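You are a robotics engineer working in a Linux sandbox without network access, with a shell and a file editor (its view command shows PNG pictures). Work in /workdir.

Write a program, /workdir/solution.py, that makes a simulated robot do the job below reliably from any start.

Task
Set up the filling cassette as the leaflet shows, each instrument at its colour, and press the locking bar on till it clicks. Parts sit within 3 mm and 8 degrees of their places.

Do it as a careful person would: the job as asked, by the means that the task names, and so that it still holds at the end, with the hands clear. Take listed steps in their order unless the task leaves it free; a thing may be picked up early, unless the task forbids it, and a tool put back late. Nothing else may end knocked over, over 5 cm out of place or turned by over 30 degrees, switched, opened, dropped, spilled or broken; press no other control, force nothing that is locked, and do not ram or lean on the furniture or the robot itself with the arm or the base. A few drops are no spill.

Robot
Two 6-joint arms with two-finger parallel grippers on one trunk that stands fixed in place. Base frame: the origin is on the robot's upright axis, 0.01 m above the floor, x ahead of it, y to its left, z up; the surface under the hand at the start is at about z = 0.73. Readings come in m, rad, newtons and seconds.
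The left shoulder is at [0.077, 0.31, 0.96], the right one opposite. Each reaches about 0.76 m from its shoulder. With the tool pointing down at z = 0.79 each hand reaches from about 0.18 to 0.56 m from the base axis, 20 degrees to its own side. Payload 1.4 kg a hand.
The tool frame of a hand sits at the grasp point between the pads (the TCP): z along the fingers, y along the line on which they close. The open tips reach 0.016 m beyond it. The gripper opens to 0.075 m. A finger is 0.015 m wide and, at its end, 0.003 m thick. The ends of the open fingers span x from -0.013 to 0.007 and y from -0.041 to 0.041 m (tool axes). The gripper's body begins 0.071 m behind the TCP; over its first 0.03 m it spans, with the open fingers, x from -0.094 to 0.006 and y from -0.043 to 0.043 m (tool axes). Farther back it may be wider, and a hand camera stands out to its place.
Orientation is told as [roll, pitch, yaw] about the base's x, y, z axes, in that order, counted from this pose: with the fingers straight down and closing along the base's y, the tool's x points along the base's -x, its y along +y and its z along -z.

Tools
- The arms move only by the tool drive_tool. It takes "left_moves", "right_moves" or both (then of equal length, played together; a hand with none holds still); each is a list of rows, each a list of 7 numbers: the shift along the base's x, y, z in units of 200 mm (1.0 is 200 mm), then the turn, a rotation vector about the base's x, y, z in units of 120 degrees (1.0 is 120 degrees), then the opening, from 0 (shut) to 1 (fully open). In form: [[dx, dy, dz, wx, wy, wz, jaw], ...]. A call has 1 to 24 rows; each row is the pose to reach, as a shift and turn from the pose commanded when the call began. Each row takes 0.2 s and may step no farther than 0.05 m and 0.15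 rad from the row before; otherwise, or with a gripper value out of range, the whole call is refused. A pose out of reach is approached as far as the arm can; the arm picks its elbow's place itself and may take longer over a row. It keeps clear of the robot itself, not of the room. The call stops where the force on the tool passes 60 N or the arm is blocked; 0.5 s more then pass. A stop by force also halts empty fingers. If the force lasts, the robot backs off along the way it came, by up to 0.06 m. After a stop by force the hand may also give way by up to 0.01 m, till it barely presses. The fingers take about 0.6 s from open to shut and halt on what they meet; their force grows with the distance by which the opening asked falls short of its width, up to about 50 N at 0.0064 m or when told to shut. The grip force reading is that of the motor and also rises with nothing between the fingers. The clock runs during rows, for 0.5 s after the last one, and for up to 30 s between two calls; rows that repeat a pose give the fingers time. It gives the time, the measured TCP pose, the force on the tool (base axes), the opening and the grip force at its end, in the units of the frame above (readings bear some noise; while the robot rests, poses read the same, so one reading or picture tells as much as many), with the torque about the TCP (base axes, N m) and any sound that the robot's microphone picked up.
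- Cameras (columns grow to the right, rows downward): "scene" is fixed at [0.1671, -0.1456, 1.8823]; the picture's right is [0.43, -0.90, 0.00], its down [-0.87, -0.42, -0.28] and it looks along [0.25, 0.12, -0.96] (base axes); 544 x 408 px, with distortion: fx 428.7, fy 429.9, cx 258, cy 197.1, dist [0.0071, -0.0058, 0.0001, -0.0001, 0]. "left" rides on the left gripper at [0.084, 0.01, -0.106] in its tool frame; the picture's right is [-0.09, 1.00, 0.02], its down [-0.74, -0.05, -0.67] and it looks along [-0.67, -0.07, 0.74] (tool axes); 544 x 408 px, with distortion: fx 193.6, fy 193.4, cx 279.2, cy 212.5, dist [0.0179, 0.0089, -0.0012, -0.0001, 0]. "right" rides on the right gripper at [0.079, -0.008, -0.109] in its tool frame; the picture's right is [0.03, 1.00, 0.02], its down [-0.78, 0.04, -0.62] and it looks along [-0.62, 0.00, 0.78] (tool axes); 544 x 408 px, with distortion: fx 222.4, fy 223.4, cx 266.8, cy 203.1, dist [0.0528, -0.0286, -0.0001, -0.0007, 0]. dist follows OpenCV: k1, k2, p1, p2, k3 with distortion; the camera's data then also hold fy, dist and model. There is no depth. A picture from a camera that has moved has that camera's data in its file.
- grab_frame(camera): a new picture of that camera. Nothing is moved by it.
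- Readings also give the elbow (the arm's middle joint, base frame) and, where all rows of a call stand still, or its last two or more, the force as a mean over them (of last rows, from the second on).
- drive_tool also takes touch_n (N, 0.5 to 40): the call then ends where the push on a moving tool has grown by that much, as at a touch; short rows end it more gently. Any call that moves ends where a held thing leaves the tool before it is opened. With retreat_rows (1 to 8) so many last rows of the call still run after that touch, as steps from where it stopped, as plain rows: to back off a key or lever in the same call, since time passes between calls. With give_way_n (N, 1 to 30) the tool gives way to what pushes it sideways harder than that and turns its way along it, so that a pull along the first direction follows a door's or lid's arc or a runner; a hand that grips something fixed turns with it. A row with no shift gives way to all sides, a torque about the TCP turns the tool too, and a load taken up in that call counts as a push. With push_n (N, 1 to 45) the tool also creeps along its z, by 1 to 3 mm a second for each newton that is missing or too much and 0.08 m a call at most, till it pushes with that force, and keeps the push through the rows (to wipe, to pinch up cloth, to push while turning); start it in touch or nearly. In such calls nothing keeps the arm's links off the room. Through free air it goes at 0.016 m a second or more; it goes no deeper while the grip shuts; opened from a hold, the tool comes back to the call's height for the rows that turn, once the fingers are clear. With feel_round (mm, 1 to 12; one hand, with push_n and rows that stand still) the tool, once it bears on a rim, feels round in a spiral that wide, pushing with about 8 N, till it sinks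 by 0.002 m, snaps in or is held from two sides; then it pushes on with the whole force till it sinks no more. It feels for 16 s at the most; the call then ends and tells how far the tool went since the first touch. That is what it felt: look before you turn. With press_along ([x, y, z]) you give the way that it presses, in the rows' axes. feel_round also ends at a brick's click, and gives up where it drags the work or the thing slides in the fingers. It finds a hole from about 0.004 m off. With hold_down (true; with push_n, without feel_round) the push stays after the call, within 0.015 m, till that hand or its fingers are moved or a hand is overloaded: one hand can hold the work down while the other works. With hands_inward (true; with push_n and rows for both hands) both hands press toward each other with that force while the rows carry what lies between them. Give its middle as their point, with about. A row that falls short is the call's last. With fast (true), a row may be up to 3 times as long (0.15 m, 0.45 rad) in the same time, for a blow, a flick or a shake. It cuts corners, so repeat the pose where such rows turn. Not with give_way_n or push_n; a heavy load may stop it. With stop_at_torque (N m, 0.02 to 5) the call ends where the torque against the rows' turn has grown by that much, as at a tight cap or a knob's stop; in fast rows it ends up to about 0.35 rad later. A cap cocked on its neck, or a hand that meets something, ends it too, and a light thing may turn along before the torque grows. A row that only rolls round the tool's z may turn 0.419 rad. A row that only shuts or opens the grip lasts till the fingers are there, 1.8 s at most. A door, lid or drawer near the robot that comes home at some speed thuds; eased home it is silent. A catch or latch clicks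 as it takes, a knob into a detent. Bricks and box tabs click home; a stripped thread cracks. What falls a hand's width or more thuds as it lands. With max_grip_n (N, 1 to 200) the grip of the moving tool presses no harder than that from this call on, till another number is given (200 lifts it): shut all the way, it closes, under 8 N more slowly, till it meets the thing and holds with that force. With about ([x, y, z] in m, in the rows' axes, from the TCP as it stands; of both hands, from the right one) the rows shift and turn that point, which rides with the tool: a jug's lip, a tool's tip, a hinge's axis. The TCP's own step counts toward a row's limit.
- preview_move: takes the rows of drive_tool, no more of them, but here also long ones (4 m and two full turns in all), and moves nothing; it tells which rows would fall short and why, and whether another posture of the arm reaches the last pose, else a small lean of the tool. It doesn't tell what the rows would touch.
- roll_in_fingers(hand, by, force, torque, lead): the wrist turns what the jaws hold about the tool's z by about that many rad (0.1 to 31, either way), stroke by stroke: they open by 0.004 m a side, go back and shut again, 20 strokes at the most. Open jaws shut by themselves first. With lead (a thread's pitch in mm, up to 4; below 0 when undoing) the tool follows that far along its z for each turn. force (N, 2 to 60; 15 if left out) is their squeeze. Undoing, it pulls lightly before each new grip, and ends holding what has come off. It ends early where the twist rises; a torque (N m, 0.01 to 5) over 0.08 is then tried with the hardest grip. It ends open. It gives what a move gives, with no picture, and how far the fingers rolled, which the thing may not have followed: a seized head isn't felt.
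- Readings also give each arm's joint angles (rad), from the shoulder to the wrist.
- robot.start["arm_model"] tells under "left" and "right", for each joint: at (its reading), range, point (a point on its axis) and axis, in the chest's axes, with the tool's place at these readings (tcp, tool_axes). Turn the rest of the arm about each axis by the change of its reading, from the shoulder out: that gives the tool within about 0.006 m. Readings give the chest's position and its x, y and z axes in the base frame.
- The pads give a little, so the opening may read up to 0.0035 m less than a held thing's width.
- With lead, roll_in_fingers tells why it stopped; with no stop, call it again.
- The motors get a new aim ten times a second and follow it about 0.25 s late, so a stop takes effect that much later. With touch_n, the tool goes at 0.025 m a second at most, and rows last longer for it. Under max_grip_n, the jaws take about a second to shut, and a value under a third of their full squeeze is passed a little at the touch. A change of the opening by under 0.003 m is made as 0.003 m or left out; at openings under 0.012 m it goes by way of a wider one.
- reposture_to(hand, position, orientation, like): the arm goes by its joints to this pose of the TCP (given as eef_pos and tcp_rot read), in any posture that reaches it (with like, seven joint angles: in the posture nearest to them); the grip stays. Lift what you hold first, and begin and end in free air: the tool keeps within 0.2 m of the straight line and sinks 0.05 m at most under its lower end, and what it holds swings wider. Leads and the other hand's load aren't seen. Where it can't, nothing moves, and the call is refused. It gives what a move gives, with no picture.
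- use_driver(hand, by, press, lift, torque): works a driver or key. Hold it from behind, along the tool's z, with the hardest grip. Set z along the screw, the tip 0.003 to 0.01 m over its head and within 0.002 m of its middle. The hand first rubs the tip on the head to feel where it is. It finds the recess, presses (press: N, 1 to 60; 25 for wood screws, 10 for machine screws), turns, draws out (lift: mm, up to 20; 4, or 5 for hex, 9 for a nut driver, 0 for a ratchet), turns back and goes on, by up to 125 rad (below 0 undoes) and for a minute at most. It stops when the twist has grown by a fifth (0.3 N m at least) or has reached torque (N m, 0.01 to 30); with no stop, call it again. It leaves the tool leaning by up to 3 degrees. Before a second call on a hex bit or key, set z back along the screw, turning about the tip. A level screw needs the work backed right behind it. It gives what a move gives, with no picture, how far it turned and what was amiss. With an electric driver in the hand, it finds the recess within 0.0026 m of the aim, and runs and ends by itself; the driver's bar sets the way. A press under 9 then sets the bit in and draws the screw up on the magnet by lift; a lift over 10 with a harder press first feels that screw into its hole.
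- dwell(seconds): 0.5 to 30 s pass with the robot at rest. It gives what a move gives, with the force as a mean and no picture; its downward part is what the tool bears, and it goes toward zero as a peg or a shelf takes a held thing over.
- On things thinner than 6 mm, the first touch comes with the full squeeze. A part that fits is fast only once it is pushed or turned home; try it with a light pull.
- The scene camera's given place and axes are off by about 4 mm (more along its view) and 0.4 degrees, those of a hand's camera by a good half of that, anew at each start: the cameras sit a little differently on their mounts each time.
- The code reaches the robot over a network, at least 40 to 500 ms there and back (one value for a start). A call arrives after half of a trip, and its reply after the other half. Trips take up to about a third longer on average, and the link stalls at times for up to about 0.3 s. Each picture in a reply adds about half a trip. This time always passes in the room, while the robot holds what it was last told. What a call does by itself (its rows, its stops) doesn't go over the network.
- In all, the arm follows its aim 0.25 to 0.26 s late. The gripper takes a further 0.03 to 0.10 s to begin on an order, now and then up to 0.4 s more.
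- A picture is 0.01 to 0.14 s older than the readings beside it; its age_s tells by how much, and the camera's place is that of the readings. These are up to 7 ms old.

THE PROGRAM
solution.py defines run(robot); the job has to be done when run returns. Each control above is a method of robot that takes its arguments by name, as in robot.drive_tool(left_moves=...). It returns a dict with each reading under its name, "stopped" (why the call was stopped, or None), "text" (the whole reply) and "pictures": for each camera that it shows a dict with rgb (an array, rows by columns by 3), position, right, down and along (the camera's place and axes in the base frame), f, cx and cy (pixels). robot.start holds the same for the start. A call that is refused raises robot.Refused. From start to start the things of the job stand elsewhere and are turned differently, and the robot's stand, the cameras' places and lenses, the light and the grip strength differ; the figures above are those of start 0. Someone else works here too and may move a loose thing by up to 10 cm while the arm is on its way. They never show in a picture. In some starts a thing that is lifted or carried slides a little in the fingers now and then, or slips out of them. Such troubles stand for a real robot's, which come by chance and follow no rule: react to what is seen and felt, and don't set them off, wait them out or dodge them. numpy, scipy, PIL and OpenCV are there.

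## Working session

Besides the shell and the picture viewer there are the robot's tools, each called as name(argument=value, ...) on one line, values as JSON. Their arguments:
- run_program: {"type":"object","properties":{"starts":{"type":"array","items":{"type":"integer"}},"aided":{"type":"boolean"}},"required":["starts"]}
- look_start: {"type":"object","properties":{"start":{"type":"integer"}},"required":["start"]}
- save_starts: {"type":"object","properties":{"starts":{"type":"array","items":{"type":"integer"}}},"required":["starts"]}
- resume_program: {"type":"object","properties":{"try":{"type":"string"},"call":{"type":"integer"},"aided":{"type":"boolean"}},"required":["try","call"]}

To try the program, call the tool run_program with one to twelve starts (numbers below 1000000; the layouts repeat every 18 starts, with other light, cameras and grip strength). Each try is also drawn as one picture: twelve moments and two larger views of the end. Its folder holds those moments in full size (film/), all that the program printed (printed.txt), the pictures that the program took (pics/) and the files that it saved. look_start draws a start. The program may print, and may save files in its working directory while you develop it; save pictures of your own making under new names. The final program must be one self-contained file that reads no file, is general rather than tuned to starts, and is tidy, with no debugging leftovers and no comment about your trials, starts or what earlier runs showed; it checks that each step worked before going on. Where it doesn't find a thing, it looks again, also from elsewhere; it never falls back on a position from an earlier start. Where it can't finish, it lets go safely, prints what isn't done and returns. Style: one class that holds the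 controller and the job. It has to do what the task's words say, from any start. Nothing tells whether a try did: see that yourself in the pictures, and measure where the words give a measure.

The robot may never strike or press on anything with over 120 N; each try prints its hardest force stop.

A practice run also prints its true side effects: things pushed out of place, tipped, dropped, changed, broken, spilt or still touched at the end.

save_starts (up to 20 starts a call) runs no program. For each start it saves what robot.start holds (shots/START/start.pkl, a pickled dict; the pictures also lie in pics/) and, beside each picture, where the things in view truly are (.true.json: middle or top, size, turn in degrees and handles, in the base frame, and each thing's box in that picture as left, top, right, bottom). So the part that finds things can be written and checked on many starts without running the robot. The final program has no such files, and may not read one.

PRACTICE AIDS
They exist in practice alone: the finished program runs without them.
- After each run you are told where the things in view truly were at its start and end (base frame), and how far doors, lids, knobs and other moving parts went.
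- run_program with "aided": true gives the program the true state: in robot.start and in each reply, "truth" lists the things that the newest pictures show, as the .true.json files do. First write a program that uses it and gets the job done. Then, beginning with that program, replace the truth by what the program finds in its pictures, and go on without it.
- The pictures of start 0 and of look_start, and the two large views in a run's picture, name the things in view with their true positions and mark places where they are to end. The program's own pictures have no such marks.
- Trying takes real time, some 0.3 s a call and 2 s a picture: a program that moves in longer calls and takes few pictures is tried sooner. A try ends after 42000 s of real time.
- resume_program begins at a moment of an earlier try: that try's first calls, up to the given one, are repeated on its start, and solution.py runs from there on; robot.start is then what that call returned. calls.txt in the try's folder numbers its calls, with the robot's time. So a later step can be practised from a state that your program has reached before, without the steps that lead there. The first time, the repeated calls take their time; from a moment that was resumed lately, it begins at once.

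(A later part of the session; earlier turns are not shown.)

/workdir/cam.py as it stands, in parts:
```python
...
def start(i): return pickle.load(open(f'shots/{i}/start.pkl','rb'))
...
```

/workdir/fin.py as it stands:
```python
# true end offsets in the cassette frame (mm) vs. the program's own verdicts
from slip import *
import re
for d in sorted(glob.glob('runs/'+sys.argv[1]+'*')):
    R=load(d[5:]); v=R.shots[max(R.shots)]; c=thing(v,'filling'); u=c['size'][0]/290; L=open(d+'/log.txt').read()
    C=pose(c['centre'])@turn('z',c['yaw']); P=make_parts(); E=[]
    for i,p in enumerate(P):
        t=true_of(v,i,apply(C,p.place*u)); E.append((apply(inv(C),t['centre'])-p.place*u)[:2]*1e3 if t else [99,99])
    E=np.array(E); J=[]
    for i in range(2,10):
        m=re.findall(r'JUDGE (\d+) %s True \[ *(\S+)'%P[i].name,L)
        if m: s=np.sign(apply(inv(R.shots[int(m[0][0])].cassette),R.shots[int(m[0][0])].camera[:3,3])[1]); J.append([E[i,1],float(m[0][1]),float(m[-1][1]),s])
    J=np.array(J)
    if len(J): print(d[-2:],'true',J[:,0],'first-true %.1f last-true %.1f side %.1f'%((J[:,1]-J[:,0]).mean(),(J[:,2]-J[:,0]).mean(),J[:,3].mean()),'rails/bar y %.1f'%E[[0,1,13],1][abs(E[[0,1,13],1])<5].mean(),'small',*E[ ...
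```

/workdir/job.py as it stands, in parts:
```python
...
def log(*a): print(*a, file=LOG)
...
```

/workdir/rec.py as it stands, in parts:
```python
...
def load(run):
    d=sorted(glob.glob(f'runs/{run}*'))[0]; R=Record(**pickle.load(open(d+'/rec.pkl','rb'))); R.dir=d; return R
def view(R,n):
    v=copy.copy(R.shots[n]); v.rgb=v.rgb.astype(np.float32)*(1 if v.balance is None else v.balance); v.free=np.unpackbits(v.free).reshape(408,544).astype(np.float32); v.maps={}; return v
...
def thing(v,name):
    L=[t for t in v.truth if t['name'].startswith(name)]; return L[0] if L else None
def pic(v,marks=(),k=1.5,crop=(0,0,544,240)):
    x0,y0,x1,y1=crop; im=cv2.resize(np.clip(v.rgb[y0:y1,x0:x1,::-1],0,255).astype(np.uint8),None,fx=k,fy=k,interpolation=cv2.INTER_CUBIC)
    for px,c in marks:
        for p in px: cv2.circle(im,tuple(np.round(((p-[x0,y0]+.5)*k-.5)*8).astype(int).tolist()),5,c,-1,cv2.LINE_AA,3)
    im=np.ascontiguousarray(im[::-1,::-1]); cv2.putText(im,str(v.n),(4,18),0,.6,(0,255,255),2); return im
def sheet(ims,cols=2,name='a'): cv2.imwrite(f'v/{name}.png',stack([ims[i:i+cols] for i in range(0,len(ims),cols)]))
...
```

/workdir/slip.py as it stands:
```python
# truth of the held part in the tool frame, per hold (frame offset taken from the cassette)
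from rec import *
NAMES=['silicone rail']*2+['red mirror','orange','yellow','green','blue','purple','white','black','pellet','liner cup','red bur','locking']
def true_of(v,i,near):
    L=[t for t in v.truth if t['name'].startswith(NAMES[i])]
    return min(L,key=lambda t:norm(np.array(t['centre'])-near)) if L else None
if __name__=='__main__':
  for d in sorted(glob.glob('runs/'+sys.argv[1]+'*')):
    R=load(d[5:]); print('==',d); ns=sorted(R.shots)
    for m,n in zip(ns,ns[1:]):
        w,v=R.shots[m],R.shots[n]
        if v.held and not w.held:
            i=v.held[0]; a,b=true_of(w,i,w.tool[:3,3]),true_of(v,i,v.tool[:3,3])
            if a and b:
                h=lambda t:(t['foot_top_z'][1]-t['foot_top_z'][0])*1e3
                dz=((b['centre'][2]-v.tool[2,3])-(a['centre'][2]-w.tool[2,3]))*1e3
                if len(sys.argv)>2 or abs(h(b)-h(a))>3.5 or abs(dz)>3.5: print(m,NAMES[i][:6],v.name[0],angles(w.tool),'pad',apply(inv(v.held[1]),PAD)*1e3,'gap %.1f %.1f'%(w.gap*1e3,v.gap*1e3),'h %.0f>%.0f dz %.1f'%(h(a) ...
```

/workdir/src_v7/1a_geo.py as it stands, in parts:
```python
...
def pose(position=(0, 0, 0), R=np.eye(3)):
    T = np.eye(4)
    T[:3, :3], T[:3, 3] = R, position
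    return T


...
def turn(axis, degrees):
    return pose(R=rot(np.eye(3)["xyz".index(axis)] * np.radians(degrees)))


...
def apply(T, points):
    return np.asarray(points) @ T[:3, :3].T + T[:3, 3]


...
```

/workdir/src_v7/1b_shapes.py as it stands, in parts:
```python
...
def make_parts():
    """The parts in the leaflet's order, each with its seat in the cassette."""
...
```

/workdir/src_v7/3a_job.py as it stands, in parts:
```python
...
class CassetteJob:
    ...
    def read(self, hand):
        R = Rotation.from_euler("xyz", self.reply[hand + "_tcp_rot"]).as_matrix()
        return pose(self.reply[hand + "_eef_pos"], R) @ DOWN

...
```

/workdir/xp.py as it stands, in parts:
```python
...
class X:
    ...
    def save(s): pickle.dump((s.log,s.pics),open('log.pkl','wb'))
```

View /workdir/runs/023_start60/film.png

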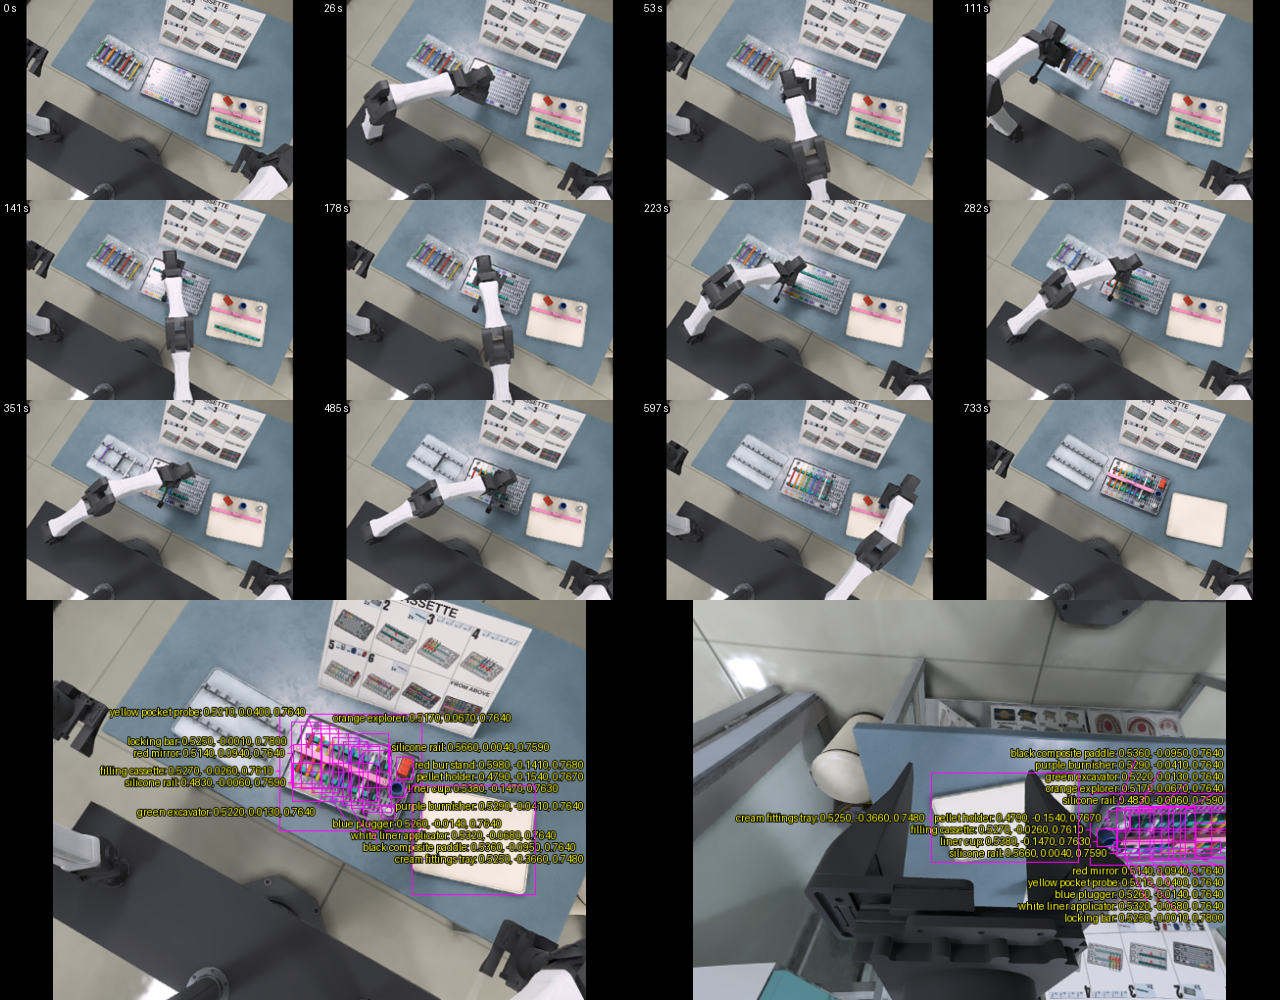

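```bash
cd /workdir && cat > ends.py <<'E'
# offsets of the true end positions from the seats; rows: cassette, 2 rails, red..black, stand, cup, holder, bar (x y z yaw)
import sys, numpy as np
from scipy.optimize import least_squares
N=['rail','rail','red','or','ye','gr','bl','pu','wh','bk','stand','cup','hold','bar']
S=np.array([(-24,40),(-24,-40)]+[(-115+26*k,0) for k in range(8)]+[(117,55),(117,-3),(117,-60),(-24,0)],float)
for line in open(sys.argv[1]):
    name,rest=line.split(':'); A=np.array([[float(x) for x in r.split()] for r in rest.split(';')]); c=A[0]; P=A[1:]
    def local(v):
        a=np.radians(c[3]+v[0]); R=np.array([[np.cos(a),np.sin(a)],[-np.sin(a),np.cos(a)]])
        L=(P[:,:2]-c[:2])@R.T; s=S.copy(); s[:2,1]=40*np.sign(L[:2,1]); return L-s*v[1]
    def f(v):
        E=local(v); E[2:10,1]=0; return E.ravel()
    v=least_squares(f,[0,1],bounds=([-.5,.8],[.5,1.2])).x; E=local(v); d=np.linalg.norm(E,axis=1)
    yaw=(P[:,3]-c[3]+90)%180-90; yaw[2]=(P[2,3]-c[3]+180)%360-180; yaw[11:13]=0
    print(name,'scale %.3f worst %.1f (%s) yaw %.0f'%(v[1],d.max(),N[d.argmax()],abs(yaw).max()),'dz',(P[:,2]-c[2]).astype(int),'along',E[2:10,1].round(1))
E
cat > e23.txt <<'E'
60: 527 -26 761 -83;483 -6 759 97;566 4 759 96;514 94 764 -83;517 67 764 -84;521 40 764 -83;522 13 764 -84;526 -14 764 -83;529 -41 764 97;532 -68 764 97;536 -95 764 -83;598 -141 768 96;538 -147 763 7;479 -154 767 155;525 -1 780 96
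61: 358 3 761 -87;396 29 760 93;318 24 760 93;350 115 764 -87;353 90 764 -87;356 65 764 -87;356 39 764 -87;357 13 764 -87;358 -11 764 -87;360 -37 764 -87;361 -62 764 -87;417 -109 768 -87;361 -111 764 70;305 -115 767 37;357 26 780 -87
62: 441 -83 749 -84;396 -62 748 -84;480 -53 748 96;426 38 753 -84;431 10 753 -84;433 -17 753 -84;436 -44 753 -84;439 -72 753 -84;442 -99 753 -84;446 -126 753 -84;448 -153 753 -83;511 -200 757 -84;451 -206 752 28;391 -213 756 10;438 -58 769 96
63: 494 -132 753 -95;535 -112 752 85;458 -105 752 85;503 -21 756 -96;502 -46 756 -95;500 -71 756 -95;497 -96 756 -95;494 -121 756 -95;492 -146 756 -95;491 -171 756 -95;488 -196 756 -95;536 -250 760 -96;480 -245 755 82;425 -239 759 -126;496 -109 772 -95
64: 506 -70 756 155;545 -44 754 155;511 -117 754 155;610 -119 759 155;586 -109 759 155;563 -97 759 -25;540 -86 759 155;516 -76 759 155;493 -63 759 155;469 -53 759 155;445 -42 759 155;378 -71 763 155;402 -19 758 79;426 33 762 81;528 -80 775 155
65: 479 -121 749 178;504 -84 748 178;500 -161 748 178;590 -125 752 178;564 -125 752 178;539 -125 752 -2;515 -122 752 178;490 -121 752 178;464 -121 752 178;440 -121 752 178;414 -119 752 177;365 -169 756 -2;368 -114 752 58;369 -58 755 -131;502 -122 768 178
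66: 523 -45 758 11;508 -85 756 11;495 -12 756 -170;419 -64 761 10;443 -59 761 -170;466 -55 761 -170;490 -50 761 -170;513 -46 761 -170;537 -43 761 -170;560 -37 761 -170;584 -33 761 -170;620 25 765 10;630 -28 760 -68;639 -80 763 -107;502 -49 775 -169
67: 456 -171 750 -96;419 -142 748 84;499 -151 748 84;468 -55 753 -96;466 -81 753 -96;463 -108 753 -96;459 -134 753 -96;459 -159 753 -96;454 -185 753 -96;452 -212 753 -96;448 -237 753 -96;498 -295 757 -96;440 -288 752 -9;383 -281 756 -100;459 -147 769 84
68: 439 -114 754 -84;396 -94 752 -84;477 -85 752 96;427 3 757 -84;429 -23 757 -84;431 -50 757 -84;434 -76 757 96;438 -103 757 96;439 -129 757 -84;445 -156 757 -84;446 -182 757 -83;507 -227 761 -84;449 -233 756 -101;392 -239 760 91;437 -90 773 96
69: 448 -131 760 -98;413 -102 758 82;491 -113 758 82;463 -18 763 -98;460 -44 763 -98;457 -69 763 -98;453 -94 763 -98;450 -120 763 -98;445 -145 763 -98;443 -171 763 -98;438 -195 763 -98;485 -253 767 82;429 -245 762 -106;374 -236 766 17;452 -108 779 82
E
python3 ends.py e23.txt
```

```text
60 scale 1.044 worst 1.7 (ye) yaw 1 dz [-2 -2  3  3  3  3  3  3  3  3  7  2  6 19] along [ 0.8  0.7  1.6 -0.5  0.4  0.3  0.2  1.1]
61 scale 0.978 worst 2.4 (red) yaw 0 dz [-1 -1  3  3  3  3  3  3  3  3  7  3  6 19] along [-2.4 -0.6  1.1 -0.2 -0.5 -0.7 -0.  -0.3]
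62 scale 1.056 worst 2.3 (red) yaw 1 dz [-1 -1  4  4  4  4  4  4  4  4  8  3  7 20] along [-2.3 -0.2 -1.  -0.9 -0.8 -0.7  0.5 -0.4]
63 scale 0.969 worst 1.7 (red) yaw 1 dz [-1 -1  3  3  3  3  3  3  3  3  7  2  6 19] along [-1.7 -0.3  0.1 -0.5 -1.1 -0.6  0.8  0.2]
64 scale 0.995 worst 1.8 (or) yaw 0 dz [-2 -2  3  3  3  3  3  3  3  3  7  2  6 19] along [ 0.8  1.8  0.6  0.2  1.2 -0.9  0.1  0.2]
65 scale 0.960 worst 1.7 (wh) yaw 1 dz [-1 -1  3  3  3  3  3  3  3  3  7  3  6 19] along [-0.8  0.3  1.4 -0.5 -0.5  0.6  1.7  0.8]
66 scale 0.921 worst 1.3 (gr) yaw 1 dz [-2 -2  3  3  3  3  3  3  3  3  7  2  5 17] along [ 0.3  0.8  0.6  1.1  0.8 -0.6  1.1  0.7]
67 scale 1.009 worst 2.0 (bl) yaw 0 dz [-2 -2  3  3  3  3  3  3  3  3  7  2  6 19] along [-1.1 -0.1 -0.1 -1.2  1.6 -0.4  0.6 -0.6]
68 scale 1.021 worst 1.7 (pu) yaw 1 dz [-2 -2  3  3  3  3  3  3  3  3  7  2  6 19] along [ 0.7 -0.1 -1.  -0.9  0.2 -1.6  1.4 -0.4]
69 scale 0.985 worst 1.5 (bk) yaw 0 dz [-2 -2  3  3  3  3  3  3  3  3  7  2  6 19] along [-1.2 -0.5  0.1 -0.3  0.4 -1.   0.7 -0.8]
```

```bash
cd /workdir && export OMP_NUM_THREADS=1; ls runs | sed 's/_start.*//' | uniq -c | tail -12; python3 fin.py 019; python3 fin.py 018 2>&1 | tail -12
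```

```text
     10 012
     10 013
      9 014
      2 015
     12 016
      4 017
      8 018
     10 019
      8 020
      6 021
      8 022
     10 023
50 true [ 0.4 -0.8 -0.1 -1.4 -0.5 -1.9  0.8 -1.3] first-true 0.6 last-true 0.4 side -1.0 rails/bar y -0.3 small [ 0.3 -1. ] [ 0.3 -1.5] [ 0.6 -1.1]
51 true [ 0.3  1.9  0.4 -0.1  0.4 -0.  -0.4  0.1] first-true -0.6 last-true -0.4 side -1.0 rails/bar y 0.7 small [-0.7  0.3] [-0.4 -0.1] [ 0.7 -0.4]
52 true [-1. -1.  0.  0.  0.  0. -1. -1.] first-true 0.3 last-true -0.1 side -1.0 rails/bar y -0.0 small [-0.5 -1.7] [ 0.5 -0.8] [ 0.5 -1. ]
53 true [-0.6  1.   0.7  0.4 -1.  -0.3  0.4 -0.9] first-true -0.4 last-true -0.2 side -1.0 rails/bar y 0.5 small [-0.  -0.7] [ 0.1 -0.5] [ 0.4 -0.3]
54 true [ 1.6  1.9  0.1  0.3  1.7  1.  -0.8 -0.7] first-true -0.8 last-true -0.8 side 1.0 rails/bar y 0.2 small [-1.1 -1.1] [-0.8 -0.7] [ 0.6 -0.5]
55 true [-0.5 -0.4 -1.3 -0.3 -1.2 -1.  -0.  -0.9] first-true 0.8 last-true 0.8 side -1.0 rails/bar y -0.2 small [0.5 0.5] [-0.3  0.6] [-0.1 -0.5]
56 true [-0.2 -1.   0.2 -0.5 -1.2  0.9  2.1  0.3] first-true -0.3 last-true -0.1 side -1.0 rails/bar y 0.5 small [0.3 1. ] [0.5 0.7] [-0.1  0.7]
57 true [-1.1 -1.6 -1.2 -0.7 -0.2 -1.7  0.8  0.2] first-true 0.7 last-true 0.4 side -1.0 rails/bar y -0.1 small [-0.9 -0.8] [ 0.  -0.7] [-0.  -0.7]
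58 true [-0.8 -0.  -0.2 -0.5 -0.8 -0.   0.7  0.5] first-true -0.4 last-true -0.5 side -1.0 rails/bar y 0.4 small [-0.4  1.4] [-0.1  0.7] [-0.1  1.1]
59 true [-0.8 -0.2  0.4 -0.  -0.4 -0.8 -0.3 -1.6] first-true 0.1 last-true 0.5 side -1.0 rails/bar y -0.4 small [-0.7 -0.5] [ 0.4 -0.2] [-0.5 -0.9]
19 true [-1.5 -0.4 -1.3 -1.3 -0.2 -1.1 -1.1 -1. ] first-true 0.6 last-true 0.6 side -1.0 rails/bar y -0.3 small [-0.6 -0.4] [0.7 0.5] [-0.1 -0.5]
20 true [-0.5  0.5  0.   1.  -1.2  0.5 -0.7 -0.9] first-true 0.0 last-true 0.1 side -1.0 rails/bar y 0.2 small [-0.7 -0.9] [ 0.4 -1.2] [ 0.8 -1.2]
21 true [-1.1  0.4 -0.2 -1.7 -0.2 -1.7  0.8 -0.8] first-true 0.8 last-true 0.6 side -1.0 rails/bar y -0.1 small [ 0.1 -0.8] [194.6 -33.3] [ 1.  -0.7]
22 true [-0.8 -0.9  0.7 -0.5  0.2 -1.  -0.3  1.5] first-true -0.3 last-true -0.2 side -1.0 rails/bar y 0.4 small [0.7 0.5] [0.9 0.8] [-0.1  1.1]
23 true [-1.7 -0.6 -0.5  0.7  0.8 -0.  -0.9 -1.8] first-true 0.3 last-true 0.5 side -1.0 rails/bar y 0.1 small [-0.6  0.3] [ 85.3 -76.5] [-0.4  0. ]
24 true [-0.4 -0.6 -0.9 -1.2  0.5 -2.8 -1.5] first-true 0.7 last-true 0.3 side -1.0 rails/bar y -0.6 small [-0.5  0.2] [-1.3  0.4] [-8.2 -1.7]
28 true [-1.8  0.2 -0.5 -0.8 -0.1 -1.8 -1.1 -0. ] first-true 0.5 last-true 0.2 side 1.0 rails/bar y -0.1 small [-0.1 -0.7] [ 0.1 -1.1] [ 3.4 -2.2]
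38 true [ -2.3  -0.    0.2  -0.6 -26.7   0.9   2.1   1.3] first-true 3.1 last-true 3.3 side -1.0 rails/bar y 0.1 small [0.3 1. ] [0.5 0.7] [-2.  -5.1]
```

```bash
cd /workdir && python3 - <<'E'
import glob, cv2, numpy as np
ims=[]
for d in sorted(glob.glob('runs/023_*')):
    f=sorted(glob.glob(d+'/pics/*.png'))
    ims.append(cv2.resize(cv2.imread(f[-1]),(408,306),interpolation=cv2.INTER_AREA)); print(f[-1],len(f))
ims+= [ims[0]*0]*2
cv2.imwrite('v/a.png',np.vstack([np.hstack(ims[i:i+4]) for i in (0,4,8)]))
E
```

```text
runs/023_start60/pics/517_right.png 155
runs/023_start61/pics/507_right.png 155
runs/023_start62/pics/479_right.png 144
runs/023_start63/pics/512_right.png 150
runs/023_start64/pics/602_right.png 175
runs/023_start65/pics/591_right.png 171
runs/023_start66/pics/566_right.png 162
runs/023_start67/pics/488_right.png 144
runs/023_start68/pics/524_right.png 160
runs/023_start69/pics/569_right.png 168
```

View /workdir/v/a.png

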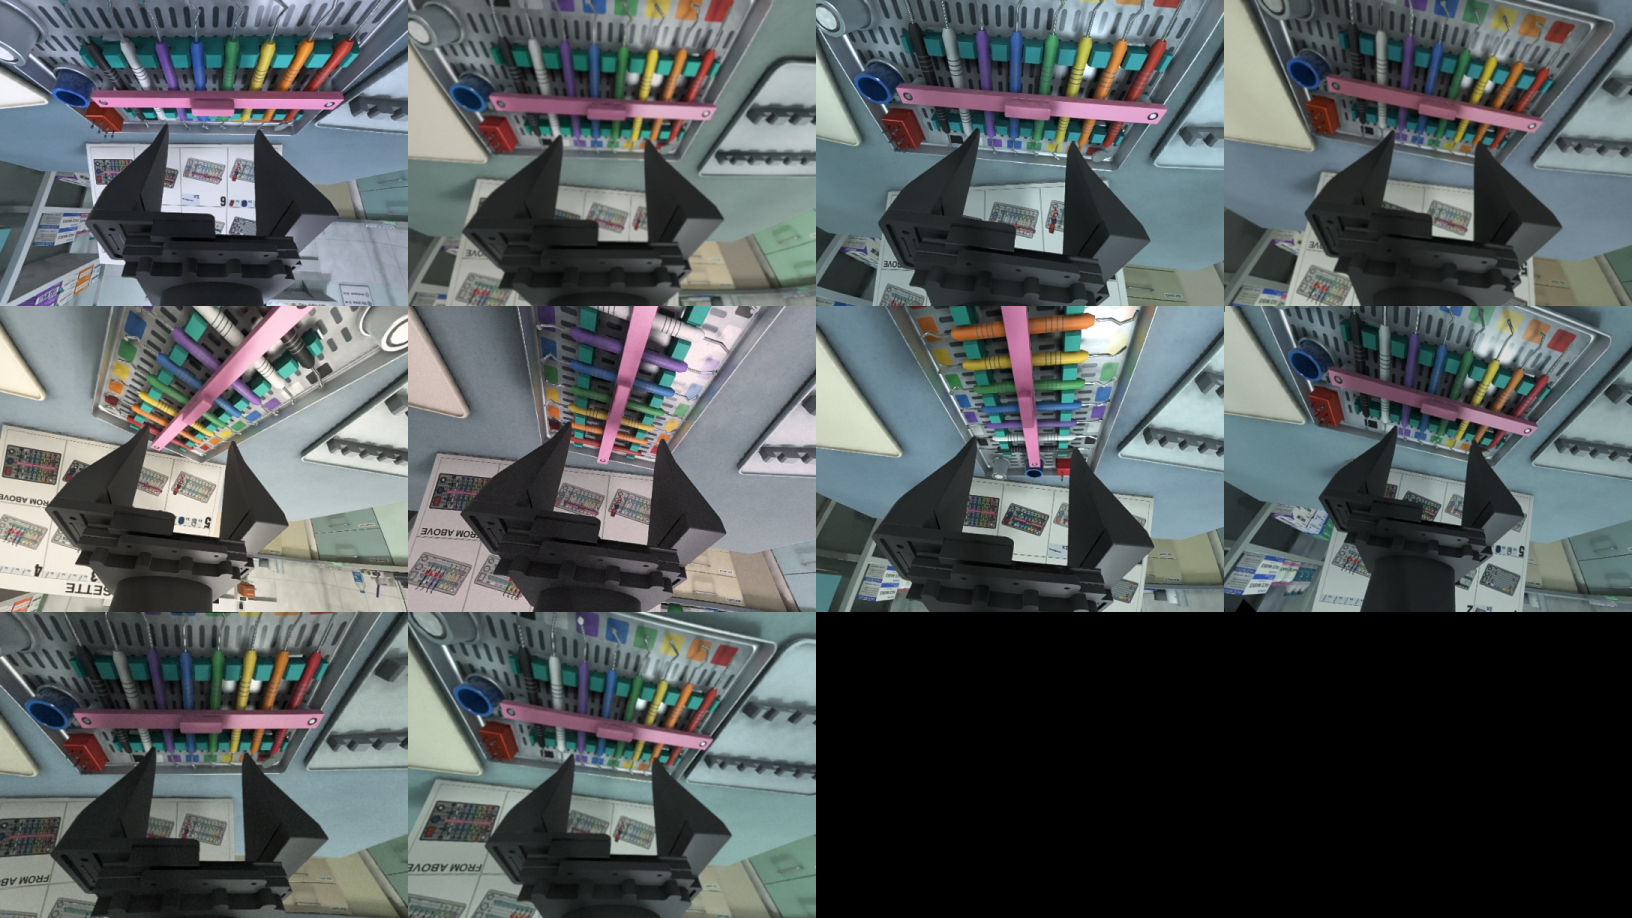

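```bash
cd /workdir && export OMP_NUM_THREADS=1; cat > bias.py <<'E'
from slip import *
import re
rows=[]
for d in sorted(sum([glob.glob('runs/%s*'%r) for r in ('016','017','018','019','020','022')],[])):
    try: R=load(d[5:])
    except Exception as e: continue
    v=R.shots[max(R.shots)]; c=thing(v,'filling')
    if not c: continue
    u=c['size'][0]/290; L=open(d+'/log.txt').read()
    C=pose(c['centre'])@turn('z',c['yaw']); P=make_parts()
    for i in range(2,10):
        m=re.findall(r'JUDGE (\d+) %s True \[ *(\S+)'%P[i].name,L)
        for k,(n,x) in enumerate(m):
            w=R.shots[int(n)]; cc=thing(w,'filling')
            if not cc: continue
            C=pose(cc['centre'])@turn('z',cc['yaw']); t=true_of(w,i,apply(C,P[i].place*u))
            if not t: continue
            e=(apply(inv(C),t['centre'])-P[i].place*u)*1e3
            cam=apply(inv(w.cassette),w.camera[:3,3])*1e3
            rows.append((i,k,e[1],float(x),cam[0]-P[i].place[0],cam[1],cam[2],w.name=='left',int(d[5:8])*100+int(d.split('start')[1])))
A=np.array(rows); np.save('bias.npy',A)
for i in range(2,10):
    for k in (0,1):
        B=A[(A[:,0]==i)&(A[:,1]==k)]; print(P[i].name,k,len(B),'true %.2f±%.2f judged-true %.2f±%.2f'%(B[:,2].mean(),B[:,2].std(),(B[:,3]-B[:,2]).mean(),(B[:,3]-B[:,2]).std()),'max %.1f'%abs(B[:,2]).max())
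X=np.c_[np.ones(len(A)),A[:,5]/A[:,6],A[:,0]==2,A[:,7]]; print(np.linalg.lstsq(X,A[:,3]-A[:,2],rcond=None)[0])
print(thing(R.shots[max(R.shots)],'red mirror'),thing(R.shots[max(R.shots)],'orange'))
E
python3 bias.py
```

```text
red instrument 0 47 true -0.61±0.89 judged-true 0.64±0.70 max 2.3
red instrument 1 44 true -0.67±0.85 judged-true 0.83±0.66 max 2.3
orange instrument 0 46 true 0.23±0.88 judged-true -0.13±0.71 max 2.0
orange instrument 1 43 true -0.06±0.88 judged-true 0.08±0.58 max 1.9
yellow instrument 0 45 true 0.10±0.79 judged-true -0.06±0.67 max 2.1
yellow instrument 1 42 true -0.02±0.72 judged-true -0.00±0.62 max 1.8
green instrument 0 48 true -0.27±0.71 judged-true -0.02±0.52 max 1.8
green instrument 1 45 true -0.23±0.71 judged-true 0.01±0.60 max 1.7
blue instrument 0 45 true -0.83±4.56 judged-true 0.70±4.38 max 30.7
blue instrument 1 42 true -0.93±4.56 judged-true 0.89±4.45 max 29.7
purple instrument 0 46 true -0.46±0.87 judged-true -0.04±0.72 max 2.7
purple instrument 1 44 true -0.41±0.92 judged-true -0.12±0.59 max 2.2
white instrument 0 44 true 0.17±0.79 judged-true -0.04±0.59 max 2.1
white instrument 1 43 true 0.06±0.82 judged-true 0.08±0.65 max 2.1
black instrument 0 44 true 0.00±0.86 judged-true 0.01±0.62 max 2.1
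black instrument 1 43 true -0.15±0.87 judged-true 0.14±0.62 max 2.1
[ 0.1 -0.3  0.6  0. ]
{'name': 'red mirror', 'centre': [0.495, -0.001, 0.771], 'size': [0.021, 0.171, 0.01], 'yaw': -102.0, 'tilt': 15, 'foot_top_z': [0.764, 0.779]} {'name': 'orange explorer', 'centre': [0.491, -0.027, 0.771], 'size': [0.013, 0.172, 0.01], 'yaw': 78.0, 'tilt': 105, 'foot_top_z': [0.764, 0.779]}
```

```bash
cd /workdir && export OMP_NUM_THREADS=1; cat seg.sh; cat dev/drop.py; ./seg.sh 022_start27 338 460 'PLAN|SETBACK|ROOM|grasp|DROP|gap|found' | head -50; echo; ./seg.sh 022_start34 275 400 'PLAN|SETBACK|ROOM|grasp|DROP|gap|found' | head -50
```

```text
#!/bin/bash
# seg.sh run from to [pattern]
awk -v a=$2 -v b=$3 '{n=($1=="fit"||$1=="error"||$1=="PLAN"||$1=="JUDGE")?$2:n} n>=a&&n<=b' runs/$1/log.txt | grep -E "${4:-.}" | sed 's/  */ /g; s/ 0\./ ./g; s/-0\./-./g; s/\[ /[/; s/ instrument//; s/pellet //; s/liner //' | cut -c1-130
# development only: lets each part fall once during its first carry, and goes on after a failure
_carry, _install = CassetteJob.carry, CassetteJob.install
def carry(self, hand, goal, height):
    arm = self.arms[hand]; part = arm.held; i = next(i for i, p in enumerate(self.parts) if p is part)
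    rng = np.random.default_rng(int(self.unit * 1e9) + i + SEED)
    if getattr(part, 'dropped', 0) or rng.random() - ALWAYS > (0.3 if part.kind is HANDLE and i < 8 else 0.6 if i < 10 else 1): part.dropped = 1; return _carry(self, hand, goal, height)
    part.dropped = 1; drive = self.drive
    def cut(hand, poses, **o):
        if len(poses) < 8: return drive(hand, poses, **o)
        k = rng.integers(2, len(poses) - 1); drive(hand, poses[:k]); arm.jaw = (self.gap(hand) + .004) / JAW; drive(hand, poses[k:k + 2]); log('DROP', self.robot.n, part.name)
        arm.held = None; raise RuntimeError('dropped for a test')
    self.drive = cut
    try: _carry(self, hand, goal, height)
    finally: del self.drive
def install(self, part):
    if getattr(part, 'given_up', 0): return
    try: _install(self, part)
    except RuntimeError as e: part.given_up = 1; log('GIVEUP', self.robot.n, part.name, e); self.look('scene'); raise
CassetteJob.carry, CassetteJob.install = carry, install
SEED = 300; ALWAYS = False
 found 340 white [486.4 36.1 740.4] [0. . 1.]
PLAN 340 white right yaw -1 pitch 20 roll 0 > yaw -5 pitch 20 roll 0 cost 1.6 [0. . 4.8] 
 at grasp [-. .1 6.4 -1.8 -.2 1.1]
SETBACK 354 the fingers met something on their way down
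 found 359 white [486.9 37.2 740.4] [0. . 1.]
PLAN 359 white right yaw 0 pitch 20 roll 0 > yaw -5 pitch 20 roll 0 cost 1.9 [0. . 4.8] 
 at grasp [-.9 -.3 5.7 -1.4 1.5 2.6]
SETBACK 373 the fingers met something on their way down
 found 378 white [487.2 37. 740.4] [0. . 1.]
PLAN 378 white right yaw 0 pitch 25 roll 0 > yaw -5 pitch 25 roll 0 cost 2.3 [0. . 5.1] 
 at grasp [-.4 -.1 5.9 -4. -.2 1.6]
SETBACK 392 the fingers met something on their way down
 found 396 white [487.8 36.3 741.3] [0. . 1.]
PLAN 396 white right yaw 0 pitch 30 roll 0 > yaw -5 pitch 30 roll 0 cost 2.2 [0. . 5.4] 
 at grasp [.2 -1.7 6.2 -7.8 -4. 1.6]
SETBACK 409 the fingers met something on their way down
 found 413 white [487.5 35.9 740.5] [0. . 1.]
PLAN 413 white right yaw 0 pitch 25 roll 0 > yaw -5 pitch 25 roll 0 cost 2.3 [0. . 5.1] 
 at grasp [.1 -1. 6. -5.9 .7 -.8]
SETBACK 426 the fingers met something on their way down
 found 431 white [486.7 37.1 740.4] [0. . 1.]
PLAN 431 white right yaw 0 pitch 30 roll 0 > yaw -5 pitch 30 roll 0 cost 3.2 [. -. 5.4] 
 at grasp [.8 -1.3 6.3 -8. -3.1 -2.6]
SETBACK 445 the fingers met something on their way down

 found 277 purple [374.9 72.1 744. ] [0. . 1.]
PLAN 277 purple right yaw 0 pitch 15 roll 0 > yaw 4 pitch 15 roll -0 cost 2.8 [0. . 4.] 
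PLAN 280 purple right yaw 0 pitch 20 roll -0 > yaw 4 pitch 20 roll -0 cost 6.0 [-21.2 . 4.4] 
 at grasp [-.7 -1.1 7.4 .5 .1 3.5]
SETBACK 293 the fingers met something on their way down
 found 298 purple [374.4 71.8 743.8] [0. . 1.]
PLAN 298 purple right yaw 0 pitch 20 roll 0 > yaw 4 pitch 20 roll -0 cost 3.2 [0. . 4.4] 
PLAN 301 purple right yaw 1 pitch 20 roll -0 > yaw 4 pitch 20 roll -0 cost 5.1 [-13.7 . 4.4] 
PLAN 303 purple right yaw -0 pitch 25 roll 0 > yaw 4 pitch 25 roll -0 cost 6.2 [-21.2 . 4.8] 
 at grasp [.5 -.8 7.2 -11.4 -2.9 2.8]
SETBACK 316 the fingers met something on their way down
 found 321 purple [374. 71.7 743.8] [0. . 1.]
PLAN 321 purple right yaw 0 pitch 20 roll 0 > yaw 4 pitch 20 roll -0 cost 3.3 [0. . 4.4] 
PLAN 324 purple right yaw -0 pitch 25 roll 0 > yaw 4 pitch 25 roll -0 cost 8.4 [-13.7 . 4.8] 
 at grasp [.9 -.7 5. -.7 -6.9 -1.3]
SETBACK 337 the fingers met something on their way down
 found 342 purple [374.1 71.9 744.2] [0. . 1.]
PLAN 342 purple right yaw 0 pitch 20 roll 0 > yaw 4 pitch 20 roll -0 cost 3.4 [-. . 4.4] 
PLAN 345 purple right yaw -0 pitch 20 roll -0 > yaw 4 pitch 20 roll -0 cost 8.0 [-13.8 -. 4.4] 
 at grasp [.2 -.6 6.4 -1.6 -.2 -1.1]
SETBACK 358 the fingers met something on their way down
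 found 363 purple [373.9 71.9 744.6] [0. . 1.]
PLAN 363 purple right yaw 0 pitch 10 roll 0 > yaw 4 pitch 10 roll -0 cost 2.8 [0. . 3.6] 
PLAN 366 purple right yaw -0 pitch 25 roll 0 > yaw 4 pitch 25 roll -0 cost 8.2 [-13.8 . 4.8] 
 at grasp [.1 -2.1 6.6 -7.2 -1.7 3. ]
SETBACK 380 the fingers met something on their way down
 found 385 purple [374.9 72.2 743.7] [0. . 1.]
PLAN 385 purple right yaw 0 pitch 15 roll 0 > yaw 4 pitch 15 roll -0 cost 2.9 [-. . 4.] 
PLAN 388 purple right yaw -1 pitch 15 roll 0 > yaw 4 pitch 15 roll -0 cost 8.8 [-21.2 . 4. ] 
 at grasp [-.4 -1.2 6.1 -4.9 2.6 1.3]
SETBACK 401 the fingers met something on their way down
```

```bash
cd /workdir && cat show.py rec.py slip.py; cat dev/full.py dev/base.py; ls dev
```

```text
# show.py  run:n:partindex ...   crops around the believed pose after picture n
from rec import *
cache={}; ims=[]
K=float(os.environ.get('K',3)); W=int(os.environ.get('W',45)); H=int(os.environ.get('H',W))
for a in sys.argv[1:]:
    r,ns,i=a.split(':'); R=cache.get(r) or load(r); cache[r]=R; i=int(i)
    for n in ns.split(','):
        n=min(R.shots,key=lambda m:abs(m-int(n))); j,v=state(R,n); nxt=R.shots[min([m for m in R.shots if m>n] or [n])]; p=j.parts[i]
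        T=v.tool@nxt.held[1] if nxt.held and nxt.held[0]==i else nxt.parts[i][0]; c=(0,255,0)
        if T is None or (v.held and not nxt.held): T=p.pose; c=(0,0,255)
        e=outline(v,p.kind.shape,T,R.unit,j.screens(p)); x,y=project(v,apply(T,p.kind.shape.corners.mean(0)*R.unit)).astype(int)
        x=np.clip(x,W,544-W); y=np.clip(y,H,408-H); ims.append(pic(v,[(e.pixels,c)],K,(x-W,y-H,x+W,y+H)))
sheet(ims,max(1,int(1400/(2*W*K))))
import os,sys; os.environ['OFFLINE']='1'
from job import *
import pickle,glob,time
from tomo import stack
np.set_printoptions(precision=1,suppress=True,linewidth=200)
def load(run):
    d=sorted(glob.glob(f'runs/{run}*'))[0]; R=Record(**pickle.load(open(d+'/rec.pkl','rb'))); R.dir=d; return R
def view(R,n):
    v=copy.copy(R.shots[n]); v.rgb=v.rgb.astype(np.float32)*(1 if v.balance is None else v.balance); v.free=np.unpackbits(v.free).reshape(408,544).astype(np.float32); v.maps={}; return v
def state(R,n):
    v=view(R,n); j=CassetteJob.__new__(CassetteJob); j.unit=R.unit; j.table=R.table; j.vacated=[]; j.cassette=v.cassette; j.parts=make_parts(); j.arms=copy.deepcopy(R.arms); j.robot=Record(n=n); j.chance=np.random.default_rng(0)
    for p,(T,s) in zip(j.parts,v.parts): p.pose,p.seated=T,s
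    if v.held: a=j.arms[v.name]; a.held=j.parts[v.held[0]]; a.hold=v.held[1]
    return j,v
def thing(v,name):
    L=[t for t in v.truth if t['name'].startswith(name)]; return L[0] if L else None
def pic(v,marks=(),k=1.5,crop=(0,0,544,240)):
    x0,y0,x1,y1=crop; im=cv2.resize(np.clip(v.rgb[y0:y1,x0:x1,::-1],0,255).astype(np.uint8),None,fx=k,fy=k,interpolation=cv2.INTER_CUBIC)
    for px,c in marks:
        for p in px: cv2.circle(im,tuple(np.round(((p-[x0,y0]+.5)*k-.5)*8).astype(int).tolist()),5,c,-1,cv2.LINE_AA,3)
    im=np.ascontiguousarray(im[::-1,::-1]); cv2.putText(im,str(v.n),(4,18),0,.6,(0,255,255),2); return im
def sheet(ims,cols=2,name='a'): cv2.imwrite(f'v/{name}.png',stack([ims[i:i+cols] for i in range(0,len(ims),cols)]))
if __name__=='__main__':
    R=load(sys.argv[1]); ns=[min(R.shots,key=lambda m:abs(m-int(n))) for n in sys.argv[2:]]; big=len(ns)<=6
    sheet([pic(view(R,n),k=1.5 if big else 1) for n in ns],2 if big else 3)
# truth of the held part in the tool frame, per hold (frame offset taken from the cassette)
from rec import *
NAMES=['silicone rail']*2+['red mirror','orange','yellow','green','blue','purple','white','black','pellet','liner cup','red bur','locking']
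def true_of(v,i,near):
    L=[t for t in v.truth if t['name'].startswith(NAMES[i])]
    return min(L,key=lambda t:norm(np.array(t['centre'])-near)) if L else None
if __name__=='__main__':
  for d in sorted(glob.glob('runs/'+sys.argv[1]+'*')):
    R=load(d[5:]); print('==',d); ns=sorted(R.shots)
    for m,n in zip(ns,ns[1:]):
        w,v=R.shots[m],R.shots[n]
        if v.held and not w.held:
            i=v.held[0]; a,b=true_of(w,i,w.tool[:3,3]),true_of(v,i,v.tool[:3,3])
            if a and b:
                h=lambda t:(t['foot_top_z'][1]-t['foot_top_z'][0])*1e3
                dz=((b['centre'][2]-v.tool[2,3])-(a['centre'][2]-w.tool[2,3]))*1e3
                if len(sys.argv)>2 or abs(h(b)-h(a))>3.5 or abs(dz)>3.5: print(m,NAMES[i][:6],v.name[0],angles(w.tool),'pad',apply(inv(v.held[1]),PAD)*1e3,'gap %.1f %.1f'%(w.gap*1e3,v.gap*1e3),'h %.0f>%.0f dz %.1f'%(h(a),h(b),dz))
import traceback
def run(robot):
    tap = Tap(robot); j = CassetteJob(tap); t = time.time(); shots = {}
    look = j.look
    def spy(camera):
        v = look(camera); w = copy.copy(v); w.maps = {}; w.rgb = tap.rec[-1][2]['pictures'][camera]['rgb']; w.free = np.packbits(v.free > .5)
        w.balance = j.balance.get(camera); w.truth = tap.truth; w.cassette = j.cassette; w.parts = [(p.pose, p.seated) for p in j.parts]
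        a = j.arms.get(camera); w.held = None if not a or not a.held else (next(i for i, p in enumerate(j.parts) if p is a.held), a.hold); w.gap = a and j.gap(camera); w.command = a and a.command
        shots[v.n] = w; return v
    j.look = spy
    try: j.run()
    except Exception: log(traceback.format_exc()); print(traceback.format_exc()[-600:] if 'Enough' not in traceback.format_exc() else '')
    j.look('scene')
    print('real %.0f s, %d calls, %d pictures, not seated:' % (time.time() - t, tap.n, len(shots)), [p.name for p in j.parts if not p.seated])
    calls = [(n, k, {a: b for a, b in r.items() if a not in ('pictures', 'truth')}) for n, k, r in tap.rec]
    pickle.dump(dict(shots=shots, calls=calls, unit=j.unit, table=j.table, vacated=[T for _, T in j.vacated], arms={h: Record(**{**vars(a), 'held': None}) for h, a in j.arms.items()}), open('rec.pkl', 'wb'))


# ======== development only
import pickle, time, os, copy
np.set_printoptions(precision=1, suppress=True, linewidth=200)
LOG = open('log.txt', 'a', buffering=1) if not os.environ.get('OFFLINE') else None if os.environ.get('V') else open(os.devnull, 'w')
def log(*a): print(*a, file=LOG)
class Tap:
    def __init__(s, robot): s.r = robot; s.start = robot.start; s.Refused = robot.Refused; s.n = 0; s.rec = []; s.truth = []
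    def __getattr__(s, name):
        def f(**k):
            r = getattr(s.r, name)(**k); s.n += 1; s.rec.append((name, k, r))
            if name == 'grab_frame': s.truth = r.get('truth') or []
            if r.get('stopped'): log('  STOPPED', s.n, r['stopped'])
            for key in r:
                if 'sound' in key or 'hear' in key: log('  SOUND', s.n, key, r[key])
            return r
        return f
def log_fit(view, part, guess, fit):
    if fit is None: log('    fit', getattr(view, 'n', ''), part.name, None)
    else: log('    fit', getattr(view, 'n', ''), part.name, difference(fit.pose, guess) * 1e3, 'sh %.2f e %.2f t %.2f f %.2f' % (fit.share, fit.edge, fit.tint, fit.fill), '' if convincing(part, fit) else 'NO')
def angles(T):
    y = T[:3, 1]; yaw = np.arctan2(-y[0], y[1]); roll = np.arcsin(y[2]); L = (rot(UP * yaw) @ rot(ALONG * roll)).T @ T[:3, 2]
    return 'yaw %.0f pitch %.0f roll %.0f' % tuple(np.degrees([yaw, np.arctan2(L[0], -L[2]), roll]))
base.py
drop.py
fine.py
full.py
model.py
rails.py
```

```bash
cd /workdir && export OMP_NUM_THREADS=1; python3 - <<'E'
from slip import *
ims=[]
for r,ns,a,b in (('022_start27',(342,345,357,361),344,356),('022_start34',(282,285,296,300),284,295)):
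    R=load(r)
    for n in ns:
        n=min(R.shots,key=lambda m:abs(m-n)); ims.append(pic(view(R,n),k=1.4,crop=(120,30,420,260)))
    v=R.shots[n]
    for nm in ('filling','grey','white' if '27' in r else 'purple'): print(thing(v,nm))
    for n in range(a,b):
        nm,k,rep=R.calls[n]
        if nm=='drive_tool': print(n+1,{x:y for x,y in k.items() if 'moves' not in x},len(k['right_moves']),np.array(k['right_moves'][-1][:3])*200,np.array(rep['right_eef_pos'])*1e3,rep['right_contact_force'],rep['right_finger_gap'],rep['stopped'])
sheet(ims,4)
E
```

```text
{'name': 'filling cassette', 'centre': [0.494, -0.132, 0.753], 'size': [0.281, 0.184, 0.034], 'yaw': -95.0, 'tilt': 0, 'foot_top_z': [0.736, 0.771]}
{'name': 'grey drying tray', 'centre': [0.497, 0.167, 0.749], 'size': [0.242, 0.194, 0.025], 'yaw': -87.0, 'tilt': 0, 'foot_top_z': [0.736, 0.761]}
{'name': 'white liner applicator', 'centre': [0.492, 0.037, 0.741], 'size': [0.01, 0.159, 0.01], 'yaw': -90.0, 'tilt': 15, 'foot_top_z': [0.735, 0.747]}
345 {} 5 [ -0.2   0.8 -38.7] [486.7  42.1 776.4] [0.1, 0.1, 1.8] 0.0161 None
347 {} 1 [ 0.7  1.1 -3.1] [486.9  44.1 772.7] [-6.0, -5.9, 1.1] 0.0161 None
348 {} 4 [ -0.   -0.8 -14. ] [487.7  43.9 766.1] [3.3, 2.9, 12.6] 0.0159 None
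349 {} 2 [-0.2 -0.3 -4. ] [487.9  43.2 765. ] [-2.3, -2.1, 16.0] 0.0159 None
350 {} 1 [-0.3  0.3  0. ] [487.5  43.7 764.9] [-4.7, -3.9, 16.5] 0.0159 None
351 {} 1 [ 0.1 -0.2  0. ] [487.5  43.7 764.9] [-4.4, -4.2, 16.4] 0.0159 None
352 {} 1 [ 0.1 -0.1  0. ] [487.9  43.2 764.9] [-0.8, -1.3, 16.1] 0.0159 None
353 {} 1 [-0.3  0.3  0. ] [487.6  43.7 765.1] [-5.5, -3.9, 15.1] 0.0159 None
354 {'push_n': 2, 'press_along': [0, 0, -1]} 19 [ -0.1 -14.    0. ] [489.7  40.  766.7] [3.5, 6.8, 6.5] 0.0161 None
355 {} 4 [ 0.  0. 15.] [486.   31.  773.9] [0.7, 0.0, -2.1] 0.0161 None
356 {} 4 [-1.8  1.  45.3] [485.3  30.5 821.5] [-2.1, -1.9, -1.9] 0.0161 None
{'name': 'filling cassette', 'centre': [0.393, -0.107, 0.753], 'size': [0.306, 0.201, 0.038], 'yaw': -88.0, 'tilt': 0, 'foot_top_z': [0.734, 0.772]}
{'name': 'grey drying tray', 'centre': [0.38, 0.2, 0.748], 'size': [0.264, 0.211, 0.027], 'yaw': -91.0, 'tilt': 0, 'foot_top_z': [0.734, 0.762]}
{'name': 'purple burnisher', 'centre': [0.382, 0.06, 0.74], 'size': [0.011, 0.172, 0.011], 'yaw': -92.0, 'tilt': 56, 'foot_top_z': [0.732, 0.747]}
286 {} 1 [ 0.6 -1.9 -2.3] [359.1  58.9 769. ] [0.4, 0.7, 1.2] 0.0173 None
287 {} 4 [ -0.5  -0.1 -15.4] [358.   58.  761.5] [-3.4, -4.1, 16.1] 0.017 None
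288 {} 1 [ 0.4  0.4 -3.6] [357.9  57.9 760.5] [-3.5, -3.0, 22.9] 0.017 None
289 {} 1 [0.6 0.5 0. ] [358.1  57.7 760.5] [-2.0, -1.6, 22.9] 0.017 None
290 {} 1 [0.3 0.5 0. ] [358.2  57.7 760.2] [-4.9, -5.2, 23.6] 0.017 None
291 {} 1 [0.1 0.4 0. ] [358.2  57.7 760.2] [-4.9, -5.8, 22.8] 0.017 None
292 {} 1 [0.1 0.3 0. ] [358.2  57.6 760.4] [-1.9, -2.0, 23.6] 0.017 None
293 {'push_n': 2, 'press_along': [0, 0, -1]} 19 [ -0. -14.   0.] [359.3  56.5 762. ] [0.0, 5.7, 6.4] 0.017 None
294 {} 4 [ 0.  0. 15.] [360.1  54.9 771.2] [-0.9, 2.0, -3.7] 0.017 None
295 {} 4 [-0.5  8.2 48.2] [361.4  55.1 820.8] [-0.4, 0.5, -3.4] 0.0173 None
```

View /workdir/v/a.png

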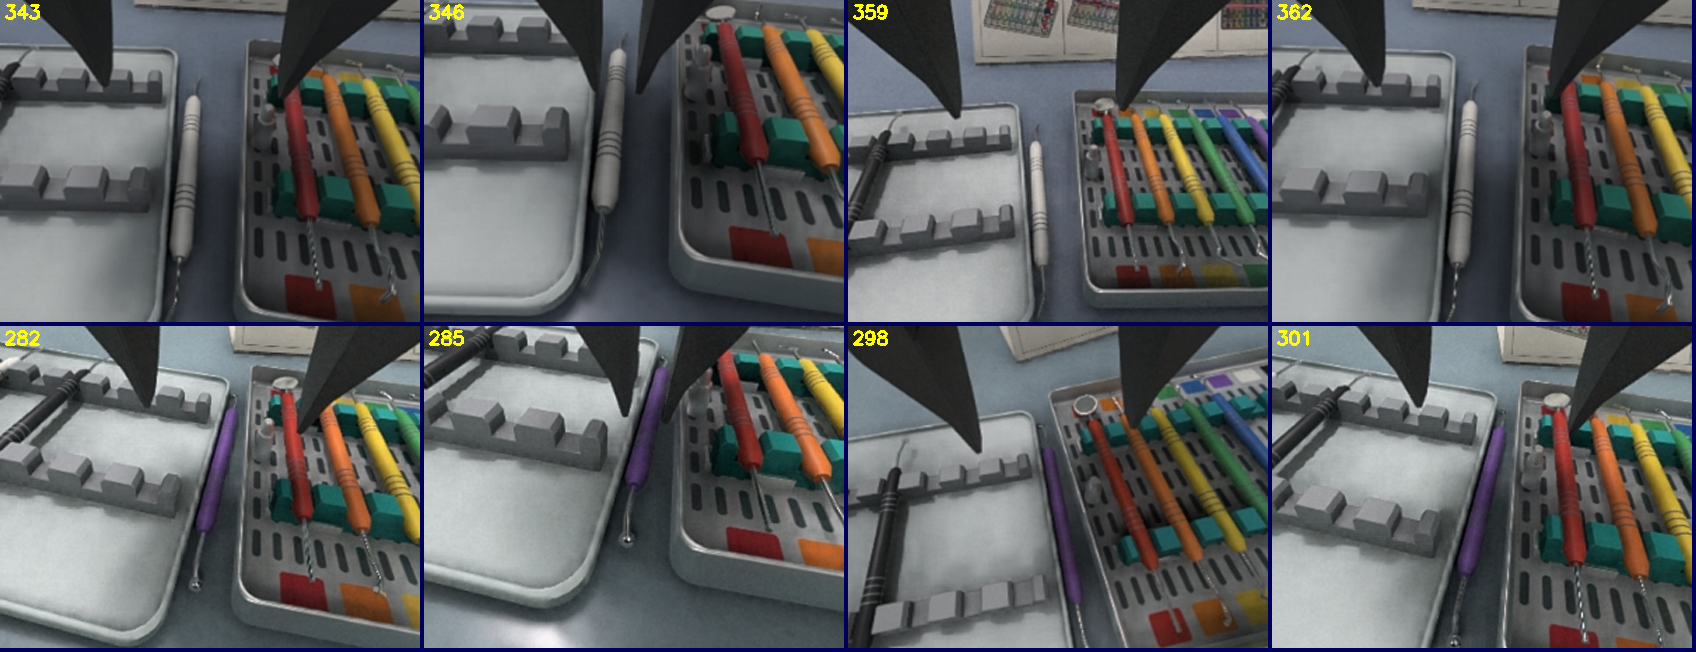

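```bash
cd /workdir && sed -n '346,350p' runs/022_start27/calls.txt; cat > solution.py <<'E'
import numpy as np
def run(robot):
    j=robot.start['right_finger_gap']/0.075
    def go(tag,rows,**k):
        r=robot.drive_tool(right_moves=[[0,y/200,z/200,0,0,0,jaw] for y,z,jaw in rows],**k)
        t=[t for t in robot.grab_frame(camera='right')['truth'] if t['name'][:4] in ('whit','purp') and abs(t['centre'][1]-r['right_eef_pos'][1])<.03]
        print(tag,np.round(np.array(r['right_eef_pos'])*1e3,1),r['right_contact_force'],r['right_finger_gap'],r['right_grip_force'],r['stopped'],[(x['centre'],x['foot_top_z']) for x in t])
    go('ease',[(0,0,j)]*8,push_n=2,press_along=[0,0,-1])
    go('shut',[(0,0,0)]*2,max_grip_n=25)
    go('lift',[(0,z,0) for z in (5,10,15,20,30,40,50)])
    go('wait',[(0,0,0)]*24)
    go('wait',[(0,0,0)]*24)
    robot.dwell(seconds=20)
    go('wait',[(0,0,0)]*2)
E
```

```text
346 636.1 s grab_frame
347 637.1 s drive_tool
348 638.6 s drive_tool
349 639.6 s drive_tool
350 640.4 s drive_tool
```

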